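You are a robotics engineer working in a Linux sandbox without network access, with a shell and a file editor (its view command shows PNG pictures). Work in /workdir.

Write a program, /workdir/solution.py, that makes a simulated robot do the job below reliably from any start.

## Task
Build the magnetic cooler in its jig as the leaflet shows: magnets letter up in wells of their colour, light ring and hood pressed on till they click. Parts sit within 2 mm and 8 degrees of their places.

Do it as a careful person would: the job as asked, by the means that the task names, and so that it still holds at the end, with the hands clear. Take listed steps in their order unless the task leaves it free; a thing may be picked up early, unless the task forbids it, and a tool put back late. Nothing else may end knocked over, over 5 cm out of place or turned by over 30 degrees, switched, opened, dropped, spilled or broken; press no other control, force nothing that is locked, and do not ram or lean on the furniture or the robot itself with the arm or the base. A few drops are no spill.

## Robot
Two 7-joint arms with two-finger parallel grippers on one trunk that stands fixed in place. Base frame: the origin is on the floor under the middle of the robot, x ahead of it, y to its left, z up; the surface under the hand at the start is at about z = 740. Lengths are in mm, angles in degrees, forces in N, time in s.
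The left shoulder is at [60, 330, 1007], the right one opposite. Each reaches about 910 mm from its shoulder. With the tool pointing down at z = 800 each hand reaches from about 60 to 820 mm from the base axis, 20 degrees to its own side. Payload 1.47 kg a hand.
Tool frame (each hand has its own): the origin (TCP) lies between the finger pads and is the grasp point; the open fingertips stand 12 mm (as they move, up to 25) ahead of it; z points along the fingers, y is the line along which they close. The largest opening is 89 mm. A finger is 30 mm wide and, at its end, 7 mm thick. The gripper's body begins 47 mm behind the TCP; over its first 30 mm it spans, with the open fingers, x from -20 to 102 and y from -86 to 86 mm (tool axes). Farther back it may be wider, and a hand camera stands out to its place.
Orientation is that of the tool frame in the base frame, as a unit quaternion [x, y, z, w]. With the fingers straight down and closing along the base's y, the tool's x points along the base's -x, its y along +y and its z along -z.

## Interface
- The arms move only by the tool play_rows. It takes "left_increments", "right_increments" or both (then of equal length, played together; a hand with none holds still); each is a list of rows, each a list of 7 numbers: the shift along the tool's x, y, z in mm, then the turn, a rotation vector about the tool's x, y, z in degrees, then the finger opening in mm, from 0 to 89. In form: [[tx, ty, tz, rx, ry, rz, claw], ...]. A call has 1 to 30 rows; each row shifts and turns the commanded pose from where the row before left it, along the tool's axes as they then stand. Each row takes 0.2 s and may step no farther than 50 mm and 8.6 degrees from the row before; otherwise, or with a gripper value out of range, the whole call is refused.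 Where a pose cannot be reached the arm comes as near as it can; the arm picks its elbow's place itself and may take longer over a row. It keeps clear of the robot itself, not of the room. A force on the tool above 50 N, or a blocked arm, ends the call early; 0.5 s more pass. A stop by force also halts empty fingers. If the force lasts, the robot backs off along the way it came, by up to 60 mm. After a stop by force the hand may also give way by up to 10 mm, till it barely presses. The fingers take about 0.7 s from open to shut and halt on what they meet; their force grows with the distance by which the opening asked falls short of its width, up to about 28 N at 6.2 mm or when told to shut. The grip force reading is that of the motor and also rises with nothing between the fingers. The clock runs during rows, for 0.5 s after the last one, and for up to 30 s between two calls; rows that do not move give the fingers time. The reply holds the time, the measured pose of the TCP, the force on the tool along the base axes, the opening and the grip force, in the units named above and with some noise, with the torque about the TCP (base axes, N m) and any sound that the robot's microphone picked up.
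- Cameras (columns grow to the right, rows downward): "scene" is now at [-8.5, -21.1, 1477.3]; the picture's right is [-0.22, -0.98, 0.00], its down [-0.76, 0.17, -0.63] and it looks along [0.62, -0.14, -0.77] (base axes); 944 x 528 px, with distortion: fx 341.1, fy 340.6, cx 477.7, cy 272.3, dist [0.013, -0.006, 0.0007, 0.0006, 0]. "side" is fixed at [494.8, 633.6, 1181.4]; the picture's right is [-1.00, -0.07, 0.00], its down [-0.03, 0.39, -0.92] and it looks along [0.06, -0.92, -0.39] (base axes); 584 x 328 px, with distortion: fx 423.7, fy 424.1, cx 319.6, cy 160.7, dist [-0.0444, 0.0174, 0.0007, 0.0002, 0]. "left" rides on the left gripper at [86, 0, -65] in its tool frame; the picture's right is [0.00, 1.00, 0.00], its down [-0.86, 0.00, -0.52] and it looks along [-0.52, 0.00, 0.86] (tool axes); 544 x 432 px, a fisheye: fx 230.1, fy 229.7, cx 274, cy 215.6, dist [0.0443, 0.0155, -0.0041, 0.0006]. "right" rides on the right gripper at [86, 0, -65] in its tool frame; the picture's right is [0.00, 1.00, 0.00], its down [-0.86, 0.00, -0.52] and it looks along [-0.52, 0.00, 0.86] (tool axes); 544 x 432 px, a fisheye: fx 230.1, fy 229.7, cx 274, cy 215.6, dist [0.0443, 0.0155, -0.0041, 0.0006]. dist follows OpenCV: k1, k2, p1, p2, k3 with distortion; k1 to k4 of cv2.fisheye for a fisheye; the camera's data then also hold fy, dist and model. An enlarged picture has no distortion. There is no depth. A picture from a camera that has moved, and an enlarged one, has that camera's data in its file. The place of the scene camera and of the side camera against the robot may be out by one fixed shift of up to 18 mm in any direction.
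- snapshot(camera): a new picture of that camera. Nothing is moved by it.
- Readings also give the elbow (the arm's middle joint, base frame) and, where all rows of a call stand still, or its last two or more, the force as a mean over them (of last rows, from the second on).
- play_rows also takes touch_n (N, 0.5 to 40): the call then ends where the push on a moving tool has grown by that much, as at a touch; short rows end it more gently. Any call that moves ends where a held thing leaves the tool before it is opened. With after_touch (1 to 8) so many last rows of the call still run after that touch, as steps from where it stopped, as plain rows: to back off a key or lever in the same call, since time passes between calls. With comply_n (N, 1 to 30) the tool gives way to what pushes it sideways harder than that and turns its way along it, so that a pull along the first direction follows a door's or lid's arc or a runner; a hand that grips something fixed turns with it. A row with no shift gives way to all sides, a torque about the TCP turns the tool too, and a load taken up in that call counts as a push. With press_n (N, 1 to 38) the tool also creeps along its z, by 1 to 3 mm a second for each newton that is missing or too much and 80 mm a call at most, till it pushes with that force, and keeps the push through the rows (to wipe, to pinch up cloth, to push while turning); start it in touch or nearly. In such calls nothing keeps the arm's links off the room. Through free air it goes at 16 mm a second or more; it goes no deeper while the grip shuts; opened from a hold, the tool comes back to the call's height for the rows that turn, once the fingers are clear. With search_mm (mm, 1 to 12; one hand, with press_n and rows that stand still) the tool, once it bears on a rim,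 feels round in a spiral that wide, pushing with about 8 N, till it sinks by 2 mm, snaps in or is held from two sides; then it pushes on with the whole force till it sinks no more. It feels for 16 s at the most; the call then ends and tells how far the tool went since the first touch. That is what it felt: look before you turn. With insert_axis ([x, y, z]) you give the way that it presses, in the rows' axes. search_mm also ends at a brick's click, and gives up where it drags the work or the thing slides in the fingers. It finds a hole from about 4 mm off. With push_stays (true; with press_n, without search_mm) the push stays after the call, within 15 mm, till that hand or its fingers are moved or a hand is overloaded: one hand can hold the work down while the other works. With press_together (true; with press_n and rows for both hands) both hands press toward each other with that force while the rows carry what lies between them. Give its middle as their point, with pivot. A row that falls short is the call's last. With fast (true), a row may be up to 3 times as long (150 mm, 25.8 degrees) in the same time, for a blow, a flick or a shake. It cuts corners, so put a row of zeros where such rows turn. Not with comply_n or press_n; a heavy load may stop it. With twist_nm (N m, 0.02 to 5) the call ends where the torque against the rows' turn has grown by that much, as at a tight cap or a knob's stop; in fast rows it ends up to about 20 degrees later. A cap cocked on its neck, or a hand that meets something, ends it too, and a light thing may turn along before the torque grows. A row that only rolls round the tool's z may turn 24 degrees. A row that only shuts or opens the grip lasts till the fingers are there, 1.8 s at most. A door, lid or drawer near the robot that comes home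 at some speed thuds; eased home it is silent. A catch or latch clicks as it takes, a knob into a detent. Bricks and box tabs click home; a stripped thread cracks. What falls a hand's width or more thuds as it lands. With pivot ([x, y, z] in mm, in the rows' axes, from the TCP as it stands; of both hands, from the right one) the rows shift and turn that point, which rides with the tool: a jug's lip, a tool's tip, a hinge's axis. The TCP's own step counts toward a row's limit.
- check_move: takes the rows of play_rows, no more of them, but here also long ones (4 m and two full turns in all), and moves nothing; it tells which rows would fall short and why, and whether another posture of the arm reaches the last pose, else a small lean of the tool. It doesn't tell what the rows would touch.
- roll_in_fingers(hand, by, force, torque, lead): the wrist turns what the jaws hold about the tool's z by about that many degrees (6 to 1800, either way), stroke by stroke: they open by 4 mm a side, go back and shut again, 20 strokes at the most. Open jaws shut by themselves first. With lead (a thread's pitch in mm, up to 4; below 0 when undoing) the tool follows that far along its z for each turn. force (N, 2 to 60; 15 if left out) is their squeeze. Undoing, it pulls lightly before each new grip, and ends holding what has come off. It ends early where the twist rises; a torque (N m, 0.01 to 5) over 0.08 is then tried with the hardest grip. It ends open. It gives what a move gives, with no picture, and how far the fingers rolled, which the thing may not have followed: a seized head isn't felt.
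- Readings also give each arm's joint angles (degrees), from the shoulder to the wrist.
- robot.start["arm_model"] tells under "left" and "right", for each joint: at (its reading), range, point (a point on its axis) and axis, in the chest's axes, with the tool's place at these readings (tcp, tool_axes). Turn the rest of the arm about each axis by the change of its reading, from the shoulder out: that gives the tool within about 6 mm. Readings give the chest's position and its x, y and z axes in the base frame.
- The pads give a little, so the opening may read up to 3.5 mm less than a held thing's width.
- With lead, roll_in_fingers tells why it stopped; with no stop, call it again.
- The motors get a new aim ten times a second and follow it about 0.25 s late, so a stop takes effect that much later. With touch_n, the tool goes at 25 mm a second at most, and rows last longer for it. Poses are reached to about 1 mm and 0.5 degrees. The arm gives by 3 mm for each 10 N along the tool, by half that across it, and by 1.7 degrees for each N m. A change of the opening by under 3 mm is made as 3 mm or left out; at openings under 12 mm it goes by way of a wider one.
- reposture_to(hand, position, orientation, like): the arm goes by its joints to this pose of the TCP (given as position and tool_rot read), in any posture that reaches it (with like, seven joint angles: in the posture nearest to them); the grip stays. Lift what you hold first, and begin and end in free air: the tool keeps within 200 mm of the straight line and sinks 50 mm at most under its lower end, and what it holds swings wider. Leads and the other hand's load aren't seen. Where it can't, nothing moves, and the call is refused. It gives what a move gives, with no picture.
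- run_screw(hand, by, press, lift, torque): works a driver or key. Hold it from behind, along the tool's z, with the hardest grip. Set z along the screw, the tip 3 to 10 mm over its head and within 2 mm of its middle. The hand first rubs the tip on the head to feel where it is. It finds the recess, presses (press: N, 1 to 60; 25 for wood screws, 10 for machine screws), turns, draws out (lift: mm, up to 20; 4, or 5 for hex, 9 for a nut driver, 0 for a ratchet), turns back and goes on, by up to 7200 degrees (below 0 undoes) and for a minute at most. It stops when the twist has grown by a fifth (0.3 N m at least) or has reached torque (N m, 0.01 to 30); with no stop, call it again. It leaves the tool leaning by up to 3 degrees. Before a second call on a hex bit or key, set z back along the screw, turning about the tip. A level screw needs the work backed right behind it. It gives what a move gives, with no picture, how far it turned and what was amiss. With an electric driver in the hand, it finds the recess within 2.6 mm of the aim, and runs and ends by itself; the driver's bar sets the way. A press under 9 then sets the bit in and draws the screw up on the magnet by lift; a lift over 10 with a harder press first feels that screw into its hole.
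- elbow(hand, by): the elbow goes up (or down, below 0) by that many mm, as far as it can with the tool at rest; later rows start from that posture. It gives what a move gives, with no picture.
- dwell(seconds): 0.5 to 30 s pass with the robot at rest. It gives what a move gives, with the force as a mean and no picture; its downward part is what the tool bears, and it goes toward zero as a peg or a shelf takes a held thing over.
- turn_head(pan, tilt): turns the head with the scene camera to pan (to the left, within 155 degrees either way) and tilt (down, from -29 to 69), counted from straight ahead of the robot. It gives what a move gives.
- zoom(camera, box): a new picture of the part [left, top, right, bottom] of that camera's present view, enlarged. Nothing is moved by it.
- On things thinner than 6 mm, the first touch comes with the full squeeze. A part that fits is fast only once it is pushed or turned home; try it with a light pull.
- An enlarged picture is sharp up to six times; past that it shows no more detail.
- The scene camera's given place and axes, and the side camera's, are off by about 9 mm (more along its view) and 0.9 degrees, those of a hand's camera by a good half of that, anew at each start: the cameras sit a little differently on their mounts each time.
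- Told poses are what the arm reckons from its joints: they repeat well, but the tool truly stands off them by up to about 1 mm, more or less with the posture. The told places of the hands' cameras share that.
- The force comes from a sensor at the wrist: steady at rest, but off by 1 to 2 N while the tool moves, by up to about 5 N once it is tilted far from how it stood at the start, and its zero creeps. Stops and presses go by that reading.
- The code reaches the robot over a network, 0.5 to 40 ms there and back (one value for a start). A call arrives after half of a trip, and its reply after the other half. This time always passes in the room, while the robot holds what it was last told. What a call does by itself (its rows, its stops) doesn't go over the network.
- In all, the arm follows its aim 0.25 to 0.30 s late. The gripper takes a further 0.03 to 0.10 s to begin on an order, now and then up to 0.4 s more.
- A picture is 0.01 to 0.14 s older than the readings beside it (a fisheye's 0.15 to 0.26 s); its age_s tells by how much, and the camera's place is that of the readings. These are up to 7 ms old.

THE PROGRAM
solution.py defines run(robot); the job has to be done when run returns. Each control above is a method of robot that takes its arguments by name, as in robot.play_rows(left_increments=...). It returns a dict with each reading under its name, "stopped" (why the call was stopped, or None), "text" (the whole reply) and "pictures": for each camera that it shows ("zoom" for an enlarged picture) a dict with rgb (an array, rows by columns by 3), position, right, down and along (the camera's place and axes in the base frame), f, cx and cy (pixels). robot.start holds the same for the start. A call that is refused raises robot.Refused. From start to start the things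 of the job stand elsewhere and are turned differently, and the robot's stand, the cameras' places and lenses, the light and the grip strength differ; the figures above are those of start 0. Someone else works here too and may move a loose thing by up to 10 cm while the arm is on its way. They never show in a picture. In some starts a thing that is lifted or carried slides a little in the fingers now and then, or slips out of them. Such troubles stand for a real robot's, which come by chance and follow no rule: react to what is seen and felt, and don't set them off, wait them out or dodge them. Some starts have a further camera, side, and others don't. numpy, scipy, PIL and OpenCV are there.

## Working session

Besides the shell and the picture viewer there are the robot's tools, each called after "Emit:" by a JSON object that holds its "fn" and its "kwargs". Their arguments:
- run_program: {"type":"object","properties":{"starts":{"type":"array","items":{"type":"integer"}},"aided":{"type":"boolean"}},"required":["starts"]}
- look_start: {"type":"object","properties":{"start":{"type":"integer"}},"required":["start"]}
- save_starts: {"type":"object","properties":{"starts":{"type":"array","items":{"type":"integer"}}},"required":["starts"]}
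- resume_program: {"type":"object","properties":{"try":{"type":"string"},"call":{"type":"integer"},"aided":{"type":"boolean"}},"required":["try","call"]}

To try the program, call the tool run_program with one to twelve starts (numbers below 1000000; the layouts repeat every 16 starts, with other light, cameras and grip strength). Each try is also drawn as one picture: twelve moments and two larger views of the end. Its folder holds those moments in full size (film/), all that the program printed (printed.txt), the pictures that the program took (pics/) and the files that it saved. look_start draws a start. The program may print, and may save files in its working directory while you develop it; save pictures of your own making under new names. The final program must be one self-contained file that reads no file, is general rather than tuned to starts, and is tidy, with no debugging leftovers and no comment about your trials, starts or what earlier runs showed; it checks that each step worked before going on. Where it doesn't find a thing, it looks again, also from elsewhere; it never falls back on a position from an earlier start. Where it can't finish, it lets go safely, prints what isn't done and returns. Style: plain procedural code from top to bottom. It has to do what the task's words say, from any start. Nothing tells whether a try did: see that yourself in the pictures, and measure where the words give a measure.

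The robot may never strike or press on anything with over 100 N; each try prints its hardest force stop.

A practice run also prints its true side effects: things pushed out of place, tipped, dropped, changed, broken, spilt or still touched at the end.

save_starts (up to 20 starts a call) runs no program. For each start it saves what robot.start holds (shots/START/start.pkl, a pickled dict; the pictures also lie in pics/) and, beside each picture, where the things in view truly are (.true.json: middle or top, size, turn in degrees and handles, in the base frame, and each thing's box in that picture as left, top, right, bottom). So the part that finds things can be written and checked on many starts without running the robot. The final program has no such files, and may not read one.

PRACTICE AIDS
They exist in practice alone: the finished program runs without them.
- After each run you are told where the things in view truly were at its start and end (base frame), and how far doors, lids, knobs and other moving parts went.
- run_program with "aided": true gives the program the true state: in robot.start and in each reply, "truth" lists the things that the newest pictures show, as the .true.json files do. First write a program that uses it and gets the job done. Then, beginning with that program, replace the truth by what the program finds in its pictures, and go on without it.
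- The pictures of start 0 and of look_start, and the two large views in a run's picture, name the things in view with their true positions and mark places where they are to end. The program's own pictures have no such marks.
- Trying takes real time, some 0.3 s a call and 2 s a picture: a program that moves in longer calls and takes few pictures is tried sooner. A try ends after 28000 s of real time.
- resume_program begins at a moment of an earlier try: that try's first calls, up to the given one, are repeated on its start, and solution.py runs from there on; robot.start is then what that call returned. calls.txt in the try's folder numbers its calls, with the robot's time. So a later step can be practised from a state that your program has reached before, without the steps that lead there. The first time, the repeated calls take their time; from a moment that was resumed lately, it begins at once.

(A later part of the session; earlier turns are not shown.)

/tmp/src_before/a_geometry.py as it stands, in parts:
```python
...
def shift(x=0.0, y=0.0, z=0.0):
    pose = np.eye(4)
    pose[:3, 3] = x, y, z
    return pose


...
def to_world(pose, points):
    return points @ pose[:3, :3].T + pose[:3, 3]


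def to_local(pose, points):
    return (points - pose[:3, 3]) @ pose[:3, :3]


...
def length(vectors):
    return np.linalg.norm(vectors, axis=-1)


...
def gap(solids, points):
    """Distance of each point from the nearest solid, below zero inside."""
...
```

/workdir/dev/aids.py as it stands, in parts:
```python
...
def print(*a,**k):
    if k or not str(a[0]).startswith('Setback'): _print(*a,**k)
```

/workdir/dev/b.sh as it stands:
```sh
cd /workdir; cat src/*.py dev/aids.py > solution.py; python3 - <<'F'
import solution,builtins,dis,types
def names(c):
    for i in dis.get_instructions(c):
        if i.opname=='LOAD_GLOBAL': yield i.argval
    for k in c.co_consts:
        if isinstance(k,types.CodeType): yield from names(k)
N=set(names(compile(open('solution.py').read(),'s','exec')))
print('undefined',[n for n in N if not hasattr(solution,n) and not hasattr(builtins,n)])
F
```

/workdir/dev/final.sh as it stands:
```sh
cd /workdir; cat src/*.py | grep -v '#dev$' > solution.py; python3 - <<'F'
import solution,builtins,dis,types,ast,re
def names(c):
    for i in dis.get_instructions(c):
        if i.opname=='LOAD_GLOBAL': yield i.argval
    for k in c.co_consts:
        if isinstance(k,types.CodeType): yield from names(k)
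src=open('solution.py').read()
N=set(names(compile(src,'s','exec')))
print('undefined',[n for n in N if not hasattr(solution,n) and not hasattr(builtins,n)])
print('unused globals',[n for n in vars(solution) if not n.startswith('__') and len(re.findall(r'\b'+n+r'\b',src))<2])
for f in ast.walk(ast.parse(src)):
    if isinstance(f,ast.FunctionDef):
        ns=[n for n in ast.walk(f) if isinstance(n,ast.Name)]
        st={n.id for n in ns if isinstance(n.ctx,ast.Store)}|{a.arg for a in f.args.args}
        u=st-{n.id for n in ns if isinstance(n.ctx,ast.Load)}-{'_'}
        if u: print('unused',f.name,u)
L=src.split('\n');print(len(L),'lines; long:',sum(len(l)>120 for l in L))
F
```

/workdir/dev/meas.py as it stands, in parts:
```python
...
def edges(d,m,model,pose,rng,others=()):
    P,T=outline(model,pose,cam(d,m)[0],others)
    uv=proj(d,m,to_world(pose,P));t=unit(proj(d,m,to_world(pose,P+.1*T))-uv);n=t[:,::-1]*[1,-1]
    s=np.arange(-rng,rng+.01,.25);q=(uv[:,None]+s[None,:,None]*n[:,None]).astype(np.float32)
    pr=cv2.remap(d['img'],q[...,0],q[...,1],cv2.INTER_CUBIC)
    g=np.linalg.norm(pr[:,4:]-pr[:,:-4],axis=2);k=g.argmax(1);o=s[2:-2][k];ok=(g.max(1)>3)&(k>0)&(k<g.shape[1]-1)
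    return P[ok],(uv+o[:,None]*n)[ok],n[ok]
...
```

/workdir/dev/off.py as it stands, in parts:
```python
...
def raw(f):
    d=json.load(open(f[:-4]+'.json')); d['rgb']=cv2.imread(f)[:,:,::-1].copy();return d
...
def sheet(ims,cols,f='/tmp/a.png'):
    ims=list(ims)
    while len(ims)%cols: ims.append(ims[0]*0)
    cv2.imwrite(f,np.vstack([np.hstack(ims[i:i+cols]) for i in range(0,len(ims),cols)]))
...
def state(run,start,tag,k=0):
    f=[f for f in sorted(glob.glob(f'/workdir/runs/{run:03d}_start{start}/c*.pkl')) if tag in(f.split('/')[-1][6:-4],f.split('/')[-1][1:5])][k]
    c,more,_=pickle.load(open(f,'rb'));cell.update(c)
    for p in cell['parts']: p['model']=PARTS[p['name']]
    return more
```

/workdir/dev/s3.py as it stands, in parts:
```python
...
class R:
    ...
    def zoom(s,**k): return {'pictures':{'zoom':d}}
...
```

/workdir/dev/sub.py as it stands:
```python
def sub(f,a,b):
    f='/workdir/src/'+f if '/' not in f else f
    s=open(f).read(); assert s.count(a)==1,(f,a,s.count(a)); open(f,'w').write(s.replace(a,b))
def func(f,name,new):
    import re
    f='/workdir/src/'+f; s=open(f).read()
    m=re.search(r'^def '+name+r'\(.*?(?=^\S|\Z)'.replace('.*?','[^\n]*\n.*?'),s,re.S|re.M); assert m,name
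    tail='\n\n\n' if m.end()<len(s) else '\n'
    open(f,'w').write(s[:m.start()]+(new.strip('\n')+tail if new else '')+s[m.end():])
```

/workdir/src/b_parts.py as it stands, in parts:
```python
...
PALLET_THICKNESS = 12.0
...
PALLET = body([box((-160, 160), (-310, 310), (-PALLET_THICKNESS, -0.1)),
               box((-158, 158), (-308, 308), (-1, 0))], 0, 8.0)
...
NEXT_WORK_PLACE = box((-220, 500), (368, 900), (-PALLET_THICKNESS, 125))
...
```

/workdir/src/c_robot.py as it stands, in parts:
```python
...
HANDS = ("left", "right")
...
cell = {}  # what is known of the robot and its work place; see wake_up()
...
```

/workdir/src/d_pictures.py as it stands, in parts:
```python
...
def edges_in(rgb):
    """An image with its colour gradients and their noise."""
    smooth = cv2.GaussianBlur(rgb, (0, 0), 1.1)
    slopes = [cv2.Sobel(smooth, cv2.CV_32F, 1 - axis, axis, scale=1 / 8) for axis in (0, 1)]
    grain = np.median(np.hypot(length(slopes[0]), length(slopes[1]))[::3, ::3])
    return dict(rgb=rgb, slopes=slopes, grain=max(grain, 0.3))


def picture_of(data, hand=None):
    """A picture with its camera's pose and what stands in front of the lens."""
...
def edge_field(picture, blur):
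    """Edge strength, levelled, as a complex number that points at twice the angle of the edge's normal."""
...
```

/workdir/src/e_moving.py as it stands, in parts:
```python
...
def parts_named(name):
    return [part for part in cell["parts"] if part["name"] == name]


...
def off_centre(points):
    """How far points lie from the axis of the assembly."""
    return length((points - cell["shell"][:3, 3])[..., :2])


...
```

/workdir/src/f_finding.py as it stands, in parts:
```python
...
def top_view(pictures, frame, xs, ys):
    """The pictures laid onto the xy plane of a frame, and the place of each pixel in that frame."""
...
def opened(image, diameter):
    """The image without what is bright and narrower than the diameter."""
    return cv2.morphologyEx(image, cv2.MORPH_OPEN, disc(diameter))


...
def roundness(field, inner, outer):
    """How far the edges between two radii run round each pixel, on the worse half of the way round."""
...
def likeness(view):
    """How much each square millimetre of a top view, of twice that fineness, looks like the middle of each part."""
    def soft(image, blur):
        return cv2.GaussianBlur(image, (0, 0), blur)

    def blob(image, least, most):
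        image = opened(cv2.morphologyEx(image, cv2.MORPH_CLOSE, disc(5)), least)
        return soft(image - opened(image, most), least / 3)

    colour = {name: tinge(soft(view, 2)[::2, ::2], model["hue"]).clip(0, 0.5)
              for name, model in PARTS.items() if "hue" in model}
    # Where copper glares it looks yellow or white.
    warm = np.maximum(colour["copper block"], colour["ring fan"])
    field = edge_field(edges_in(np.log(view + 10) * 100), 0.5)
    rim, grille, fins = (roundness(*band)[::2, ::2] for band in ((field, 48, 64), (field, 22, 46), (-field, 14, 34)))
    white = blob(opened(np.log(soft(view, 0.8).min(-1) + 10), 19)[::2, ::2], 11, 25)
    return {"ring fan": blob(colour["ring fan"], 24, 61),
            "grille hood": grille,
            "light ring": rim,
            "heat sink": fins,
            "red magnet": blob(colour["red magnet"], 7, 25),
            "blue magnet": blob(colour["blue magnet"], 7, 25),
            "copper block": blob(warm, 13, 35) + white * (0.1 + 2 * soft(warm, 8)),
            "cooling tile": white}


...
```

```bash
cd /workdir && for d in runs/039_start* runs/036_start*; do echo -n "${d##*start}: "; grep found $d/log.txt | head -12 | awk '{printf "%s %s | ", substr($4,1,4), $5}' | sed 's/0\././g; s/magn [.0-9]* | //g'; echo; done; ls runs/039_start1023/pics | head -5;  ls runs/039_start1023/pics | wc -l; cat dev/off.py | head -40
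```

```text
1008: fan .49/.00 | hood .23/.13 | ring .30/.04 | sink .25/.06 | magn .32/.04 | magn .34/.10 | bloc .20/.09 | tile .93/.37 | 
1009: fan .49/.00 | hood .19/.10 | ring .32/.04 | sink .31/.06 | magn .22/.08 | magn .27/.12 | bloc .40/.09 | tile .92/.29 | 
1010: fan .31/.00 | hood .21/.11 | ring .30/.07 | sink .31/.06 | magn .26/.04 | magn .21/.05 | bloc .45/.08 | tile .83/.32 | 
1011: fan .49/.00 | hood .21/.09 | ring .31/.06 | sink .31/.04 | magn .27/.14 | magn .20/.06 | bloc .50/.09 | tile .93/.34 | 
1014: fan .49/.00 | hood .22/.15 | ring .32/.05 | sink .30/.07 | magn .20/.02 | magn .33/.06 | bloc .54/.10 | tile .98/.33 | 
1015: fan .49/.00 | hood .19/.10 | ring .30/.04 | sink .32/.05 | magn .21/.01 | magn .25/.06 | bloc .60/.10 | tile .99/.34 | 
1016: fan .49/.01 | hood .21/.09 | ring .26/.04 | sink .13/.05 | magn .36/.04 | magn .19/.06 | bloc .32/.09 | tile .92/.35 | 
1018: fan .49/.01 | hood .18/.09 | ring .30/.03 | sink .30/.05 | magn .23/.01 | magn .30/.10 | bloc .30/.09 | tile .93/.64 | 
1020: fan .49/.00 | hood .22/.15 | ring .31/.05 | sink .30/.06 | magn .21/.01 | magn .11/.09 | bloc .53/.09 | tile .93/.37 | 
1021: fan .49/.00 | hood .18/.08 | ring .29/.04 | sink .15/.06 | magn .25/.05 | magn .25/.06 | bloc .60/.10 | tile .95/.35 | 
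1022: fan .49/.02 | hood .21/.06 | ring .30/.07 | sink .30/.06 | magn .30/.05 | magn .24/.10 | bloc .46/.09 | tile .95/.31 | 
1023: fan .47/.02 | hood .22/.10 | ring .31/.05 | sink .06/.05 | magn .36/.07 | magn .24/.07 | bloc .32/.10 | tile .90/.44 | 
146: fan .46/.00 | hood .20/.09 | ring .32/.07 | sink .29/.04 | magn .25/.04 | magn .25/.05 | bloc .59/.09 | tile .94/.41 | 
153: fan .38/.00 | hood .22/.13 | ring .30/.03 | sink .14/.06 | magn .27/.05 | magn .25/.22 | bloc .67/.10 | tile .95/.38 | 
158: fan .49/.01 | hood .22/.06 | ring .31/.07 | sink .31/.07 | magn .28/.06 | magn .22/.10 | bloc .48/.09 | tile .88/.39 | 
64: fan .49/.00 | hood .24/.12 | ring .29/.05 | sink .26/.05 | magn .33/.03 | magn .33/.10 | bloc .20/.09 | tile .93/.32 | 
81: fan .49/.02 | hood .20/.08 | ring .31/.04 | sink .27/.06 | magn .28/.07 | magn .22/.09 | bloc .44/.10 | tile .92/.33 | 
84: fan .49/.02 | hood .17/.13 | ring .31/.04 | sink .28/.05 | magn .34/.06 | magn .22/.06 | bloc .44/.12 | tile .88/.44 | 
85: fan .49/.00 | hood .17/.06 | ring .31/.09 | sink .30/.06 | magn .21/.04 | magn .21/.07 | bloc .63/.10 | tile .98/.29 | 
90: fan .49/.00 | hood .17/.08 | ring .33/.04 | sink .27/.05 | magn .22/.03 | magn .32/.13 | bloc .46/.09 | tile .93/.95 | 
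91: fan .49/.00 | hood .21/.09 | ring .31/.04 | sink .30/.05 | magn .20/.03 | magn .22/.11 | bloc .37/.09 | tile .91/.42 | 
92: fan .49/.00 | hood .22/.11 | ring .33/.04 | sink .27/.06 | magn .03/.01 | magn .21/.11 | bloc .31/.10 | tile .99/.43 | 
93: fan .49/.01 | hood .19/.09 | ring .31/.05 | sink .09/.08 | magn .24/.11 | magn .19/.06 | bloc .65/.12 | tile .93/.46 | 
95: fan .42/.00 | hood .22/.12 | ring .33/.04 | sink .05/.05 | magn .25/.09 | magn .24/.08 | bloc .25/.09 | tile .89/.46 | 
000_left.json
000_left.png
000_right.json
000_right.png
000_scene.json
396
import glob,json,time,pickle,sys
for f in sorted(glob.glob('/workdir/src/*.py')): exec(compile(open(f).read(),f,'exec'))
np.set_printoptions(precision=2,suppress=True,linewidth=200)
cell.update(redness=np.array([1.,-1]*3),bias={h:np.zeros(3) for h in HANDS},mount={h:NOMINAL_MOUNT for h in HANDS},reply={'left_opening':88,'right_opening':88})
def raw(f):
    d=json.load(open(f[:-4]+'.json')); d['rgb']=cv2.imread(f)[:,:,::-1].copy();return d
def zooms(run): return sorted(glob.glob(f'/workdir/runs/{run:03d}_*/pics/*zoom.png'))
def show(pic,model,pose,size=600,others=(),pad=10,gamma=.7):
    P,n=traced(pic,model,pose,others)
    if len(P)<2: return cv2.resize(pic['rgb'].astype(np.uint8),(size,size))[:,:,::-1].copy()
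    uv=project(pic,to_world(pose,P))
    s=size/(np.ptp(uv,axis=0).max()+2*pad);lo=(uv.min(0)+uv.max(0))/2-size/s/2
    im=cv2.warpAffine((255*(pic['rgb']/255)**gamma).astype(np.uint8),np.array([[s,0,-lo[0]*s],[0,s,-lo[1]*s]]),(size,size),flags=cv2.INTER_CUBIC)
    for u in (uv-lo)*s: cv2.circle(im,tuple(np.round(u*8).astype(int)),8,(255,0,255),-1,cv2.LINE_AA,3)
    return im[:,:,::-1].copy()
def sheet(ims,cols,f='/tmp/a.png'):
    ims=list(ims)
    while len(ims)%cols: ims.append(ims[0]*0)
    cv2.imwrite(f,np.vstack([np.hstack(ims[i:i+cols]) for i in range(0,len(ims),cols)]))
import re
def load(run,start=None):
    d=glob.glob(f'/workdir/runs/{run:03d}_start{"*" if start is None else start}')[0];L=open(d+'/log.txt').read().split('\n')
    for l in L:
        m=re.search(r'mount (\w+) \[(.*)\]',l)
        if m: cell['mount'][m[1]]=NOMINAL_MOUNT@nudged(np.eye(4),np.array(m[2].split(),float))
    T=np.array([float(l.split()[1]) for l in open(d+'/calls.txt') if 'zoom' in l]);F=sorted(glob.glob(d+'/pics/*zoom.png'),key=lambda f:int(f.split('/')[-1].split('_')[0]))
    def pic(t,h,k=0,o=88):
        cell['reply'][h+'_opening']=o;return picture_of(raw(F[np.searchsorted(T,t)+k]),h)
    return L,pic
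def note(*a): pass
def peek(*a): pass
def truth(*a): return ''
def state(run,start,tag,k=0):
    f=[f for f in sorted(glob.glob(f'/workdir/runs/{run:03d}_start{start}/c*.pkl')) if tag in(f.split('/')[-1][6:-4],f.split('/')[-1][1:5])][k]
    c,more,_=pickle.load(open(f,'rb'));cell.update(c)
    for p in cell['parts']: p['model']=PARTS[p['name']]
    return more
```

```bash
cd /workdir/dev && cat > v1.py <<'F'
exec(open('off.py').read())
def views_at(run,start,which=0):
    d=f'/workdir/runs/{run:03d}_start{start}'
    calls=[l.split() for l in open(d+'/calls.txt')]
    F=sorted(glob.glob(d+'/pics/*zoom.png'),key=lambda f:int(f.split('/')[-1].split('_')[0]))
    groups=[];k=0;cur=[]
    for c in calls:
        if c[-1]=='zoom': cur.append(F[k]);k+=1
        else:
            if len(cur)==9: groups.append(cur)
            cur=[]
    out={}
    for g in groups[2*which:2*which+2]:
        h='left' if to_local(cell['pallet'],np.array(raw(g[0])['position']))[1]>0 else 'right'
        out[h]=[picture_of(raw(f),h) for f in g]
    return out
def halves_of(views):
    frame=cell['pallet']@shift(z=8)
    return [(*top_view(views[h],frame,np.arange(-230,230,.5),s*170+np.arange(-230,230,.5)),s) for h,s in zip(HANDS,(1,-1))]
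if __name__=='__main__':
    ims=[]
    for run,start,w in ((39,1023,1),(36,93,0)):
        state(run,start,'red_magnet')
        v,pl,s=halves_of(views_at(run,start,w))[1]
        ims.append(v[::-1,::-1,::-1].astype(np.uint8))
    sheet(ims,2)
F
python3 v1.py
```

```text
(no output)
```

View /tmp/a.png

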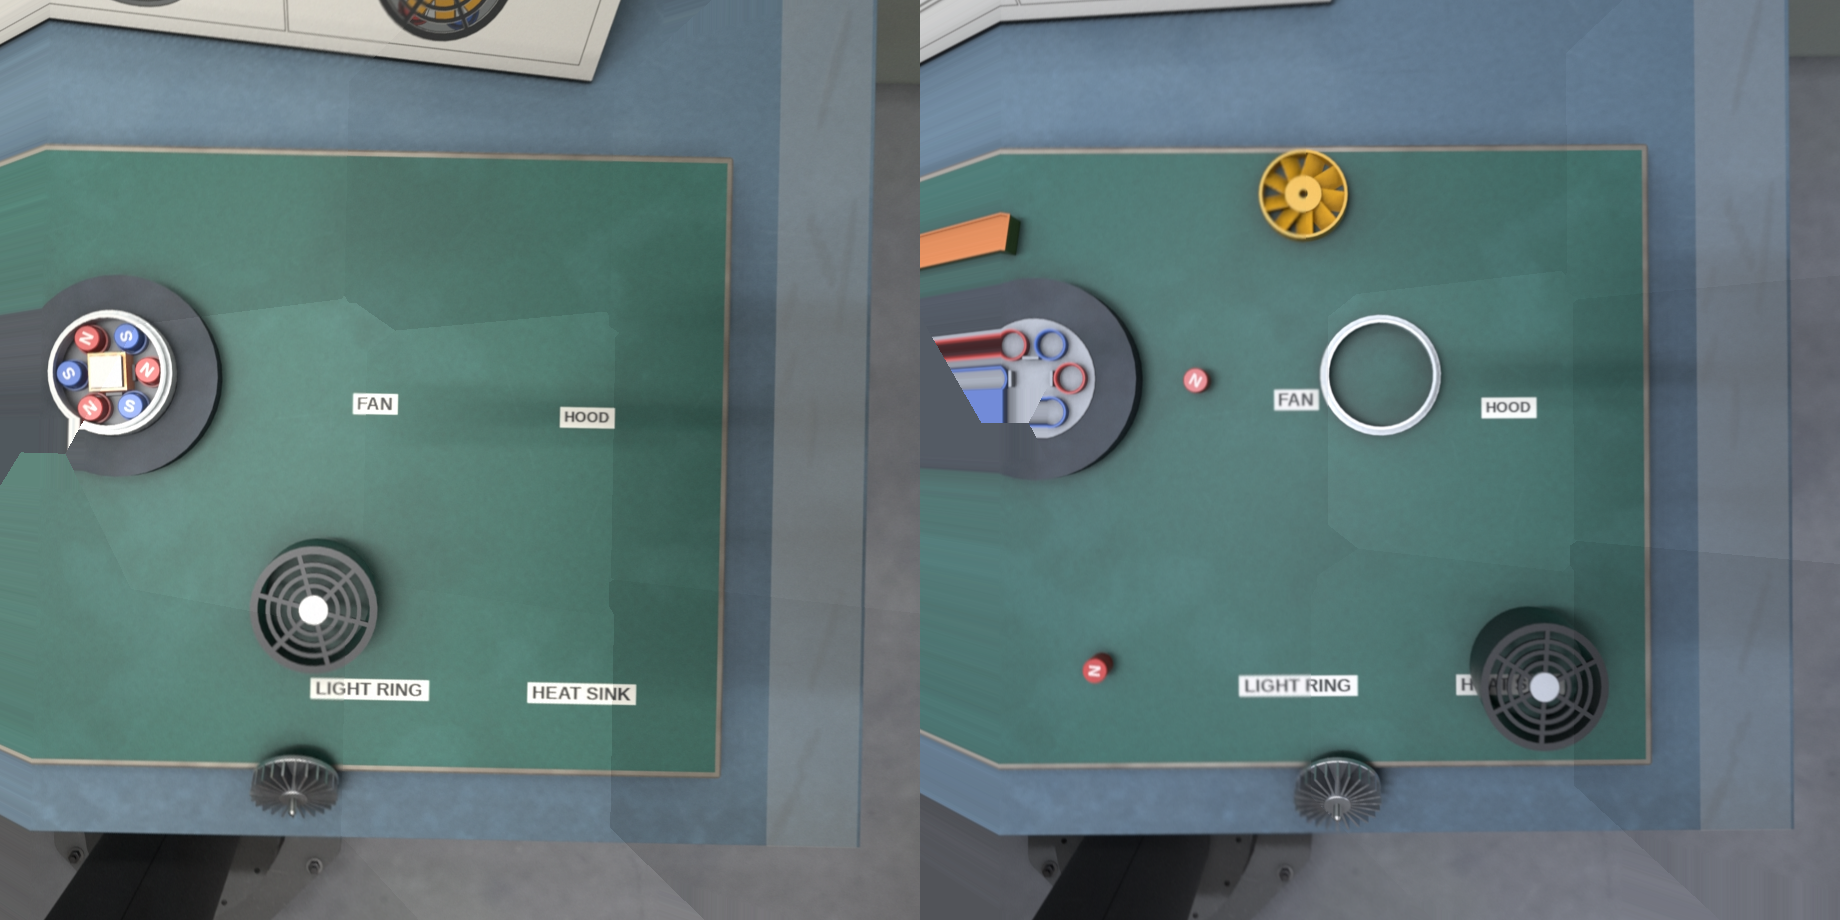

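```bash
cd /workdir/dev && cat > v2.py <<'F'
exec(open('v1.py').read().split("if __name__")[0])
from multiprocessing import Pool
def soft(i,b): return cv2.GaussianBlur(i,(0,0),b)
def one(a):
    run,start,w=a
    state(run,start,'red_magnet')
    V=views_at(run,start,w)
    if len(V)<2: return None
    L=open(f'/workdir/runs/{run:03d}_start{start}/log.txt').read()
    m=re.findall(r'inspect \w+ heat sink \[.*?\] \[(.*?)\]',L.split('insert heat sink')[0])
    if not m: return None
    true=np.array(m[-1].split(),float);hood=parts_named('grille hood')[0]['pose'][:3,3]
    frame=cell['pallet']@shift(z=8);R=[]
    for view,places,side in halves_of(V):
        places=places[::2,::2]
        weight=(side*places[...,1]>-12)*np.clip(2-gap(PALLET['solids'],places)/30,.3,1)
        weight*=gap([NEXT_WORK_PLACE,cell['leaflet']],places-PALLET_THICKNESS*Z)>8
        places=to_world(frame,places)
        weight*=(1-.7*(off_centre(places)<67))*(1-.9*(length((places-hood)[...,:2])<62))
        field=edge_field(edges_in(np.log(view+10)*100),.5)
        fins=roundness(-field,14,34)[::2,::2]
        level=np.log(soft(view.max(-1),6)+10)
        dark=soft(np.clip(np.median(level)-level,0,.3)*opened(soft(np.abs(field),4),21),14)[::2,::2]
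        near=length((places-true)[...,:2])
        R.append([[(s*weight*(near<40)).max(),(s*weight*(near>=40)).max(),near.ravel()[(s*weight*(near<40)).argmax()]*((s*weight*(near<40)).max()>0)] for s in (fins,dark,fins+2*dark)])
    return a,np.max(R,0)
with Pool(4) as p:
    for r in p.imap(one,[(int(d.split('/')[-1][:3]),int(d.split('start')[-1]),0) for d in sorted(glob.glob('/workdir/runs/03[69]_*'))]+[(39,1023,k) for k in (1,2,3)]):
        if r: print(r[0],' | '.join('%.3f %.3f %2.0f'%tuple(x) for x in r[1]))
F
nproc; time python3 v2.py
```

```text
2
(36, 146, 0) 0.294 0.088  0 | 0.041 0.051 26 | 0.304 0.107  0
(36, 153, 0) 0.147 0.062  5 | 0.089 0.062 20 | 0.277 0.138  5
(36, 158, 0) 0.305 0.077  2 | 0.038 0.066 24 | 0.314 0.165  2
(36, 64, 0) 0.262 0.082  2 | 0.065 0.048 17 | 0.347 0.118  2
(36, 81, 0) 0.269 0.091  1 | 0.007 0.053 29 | 0.269 0.129  1
(36, 84, 0) 0.275 0.074  2 | 0.004 0.064 28 | 0.275 0.131  2
(36, 85, 0) 0.303 0.120  2 | 0.037 0.060 24 | 0.309 0.199  2
(36, 90, 0) 0.023 0.270 38 | 0.013 0.071 40 | 0.039 0.270 38
(36, 91, 0) 0.297 0.105  2 | 0.013 0.050 27 | 0.297 0.118  2
(36, 92, 0) 0.278 0.079  2 | 0.003 0.055 27 | 0.278 0.125  2
(36, 93, 0) 0.088 0.090  5 | 0.090 0.061 14 | 0.229 0.187  5
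(36, 95, 0) 0.042 0.071  0 | 0.098 0.046 14 | 0.189 0.110  1
(39, 1008, 0) 0.248 0.084  2 | 0.053 0.054 26 | 0.287 0.105  2
(39, 1009, 0) 0.311 0.094  1 | 0.010 0.055 30 | 0.311 0.160  1
(39, 1010, 0) 0.320 0.090  2 | 0.039 0.056 29 | 0.323 0.117  2
(39, 1014, 0) 0.289 0.080  2 | 0.039 0.058 28 | 0.295 0.150  2
(39, 1015, 0) 0.317 0.074  2 | 0.014 0.061 40 | 0.317 0.152  2
(39, 1016, 0) 0.129 0.085  3 | 0.096 0.054 17 | 0.282 0.123  3
(39, 1018, 0) 0.298 0.110  0 | 0.009 0.060 40 | 0.298 0.128  0
(39, 1020, 0) 0.297 0.083  1 | 0.008 0.057 27 | 0.297 0.137  1
(39, 1021, 0) 0.158 0.095  4 | 0.081 0.051 16 | 0.283 0.104  4
(39, 1022, 0) 0.300 0.084  3 | 0.029 0.070 25 | 0.304 0.166  3
(39, 1023, 0) 0.047 0.071 27 | 0.098 0.059 17 | 0.192 0.162  2
(39, 1023, 1) 0.047 0.081  2 | 0.102 0.055 15 | 0.211 0.138  3
(39, 1023, 2) 0.064 0.085 27 | 0.112 0.058 18 | 0.220 0.175  2
(39, 1023, 3) 0.055 0.086 25 | 0.101 0.050 16 | 0.211 0.122  2
real	1m7.830s
user	2m1.287s
sys	0m10.573s
```

```bash
cd /workdir/dev && cat > e_tmp.py <<'F'
from sub import *
sub('f_finding.py','''    white = blob(''','''    # Seen aslant, the fins are no more than a dark patch full of edges.
    level = np.log(soft(view.max(-1), 6) + 10)
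    busy = soft(np.clip(np.median(level) - level, 0, 0.3) * opened(soft(np.abs(field), 4), 21), 14)[::2, ::2]
    white = blob(''')
sub('f_finding.py','''"heat sink": fins,''','''"heat sink": fins + 2 * busy,''')
F
PYTHONPATH=. python3 e_tmp.py; cd ..; bash dev/final.sh; bash dev/b.sh
```

```text
undefined []
unused globals []
1679 lines; long: 0
undefined []
```

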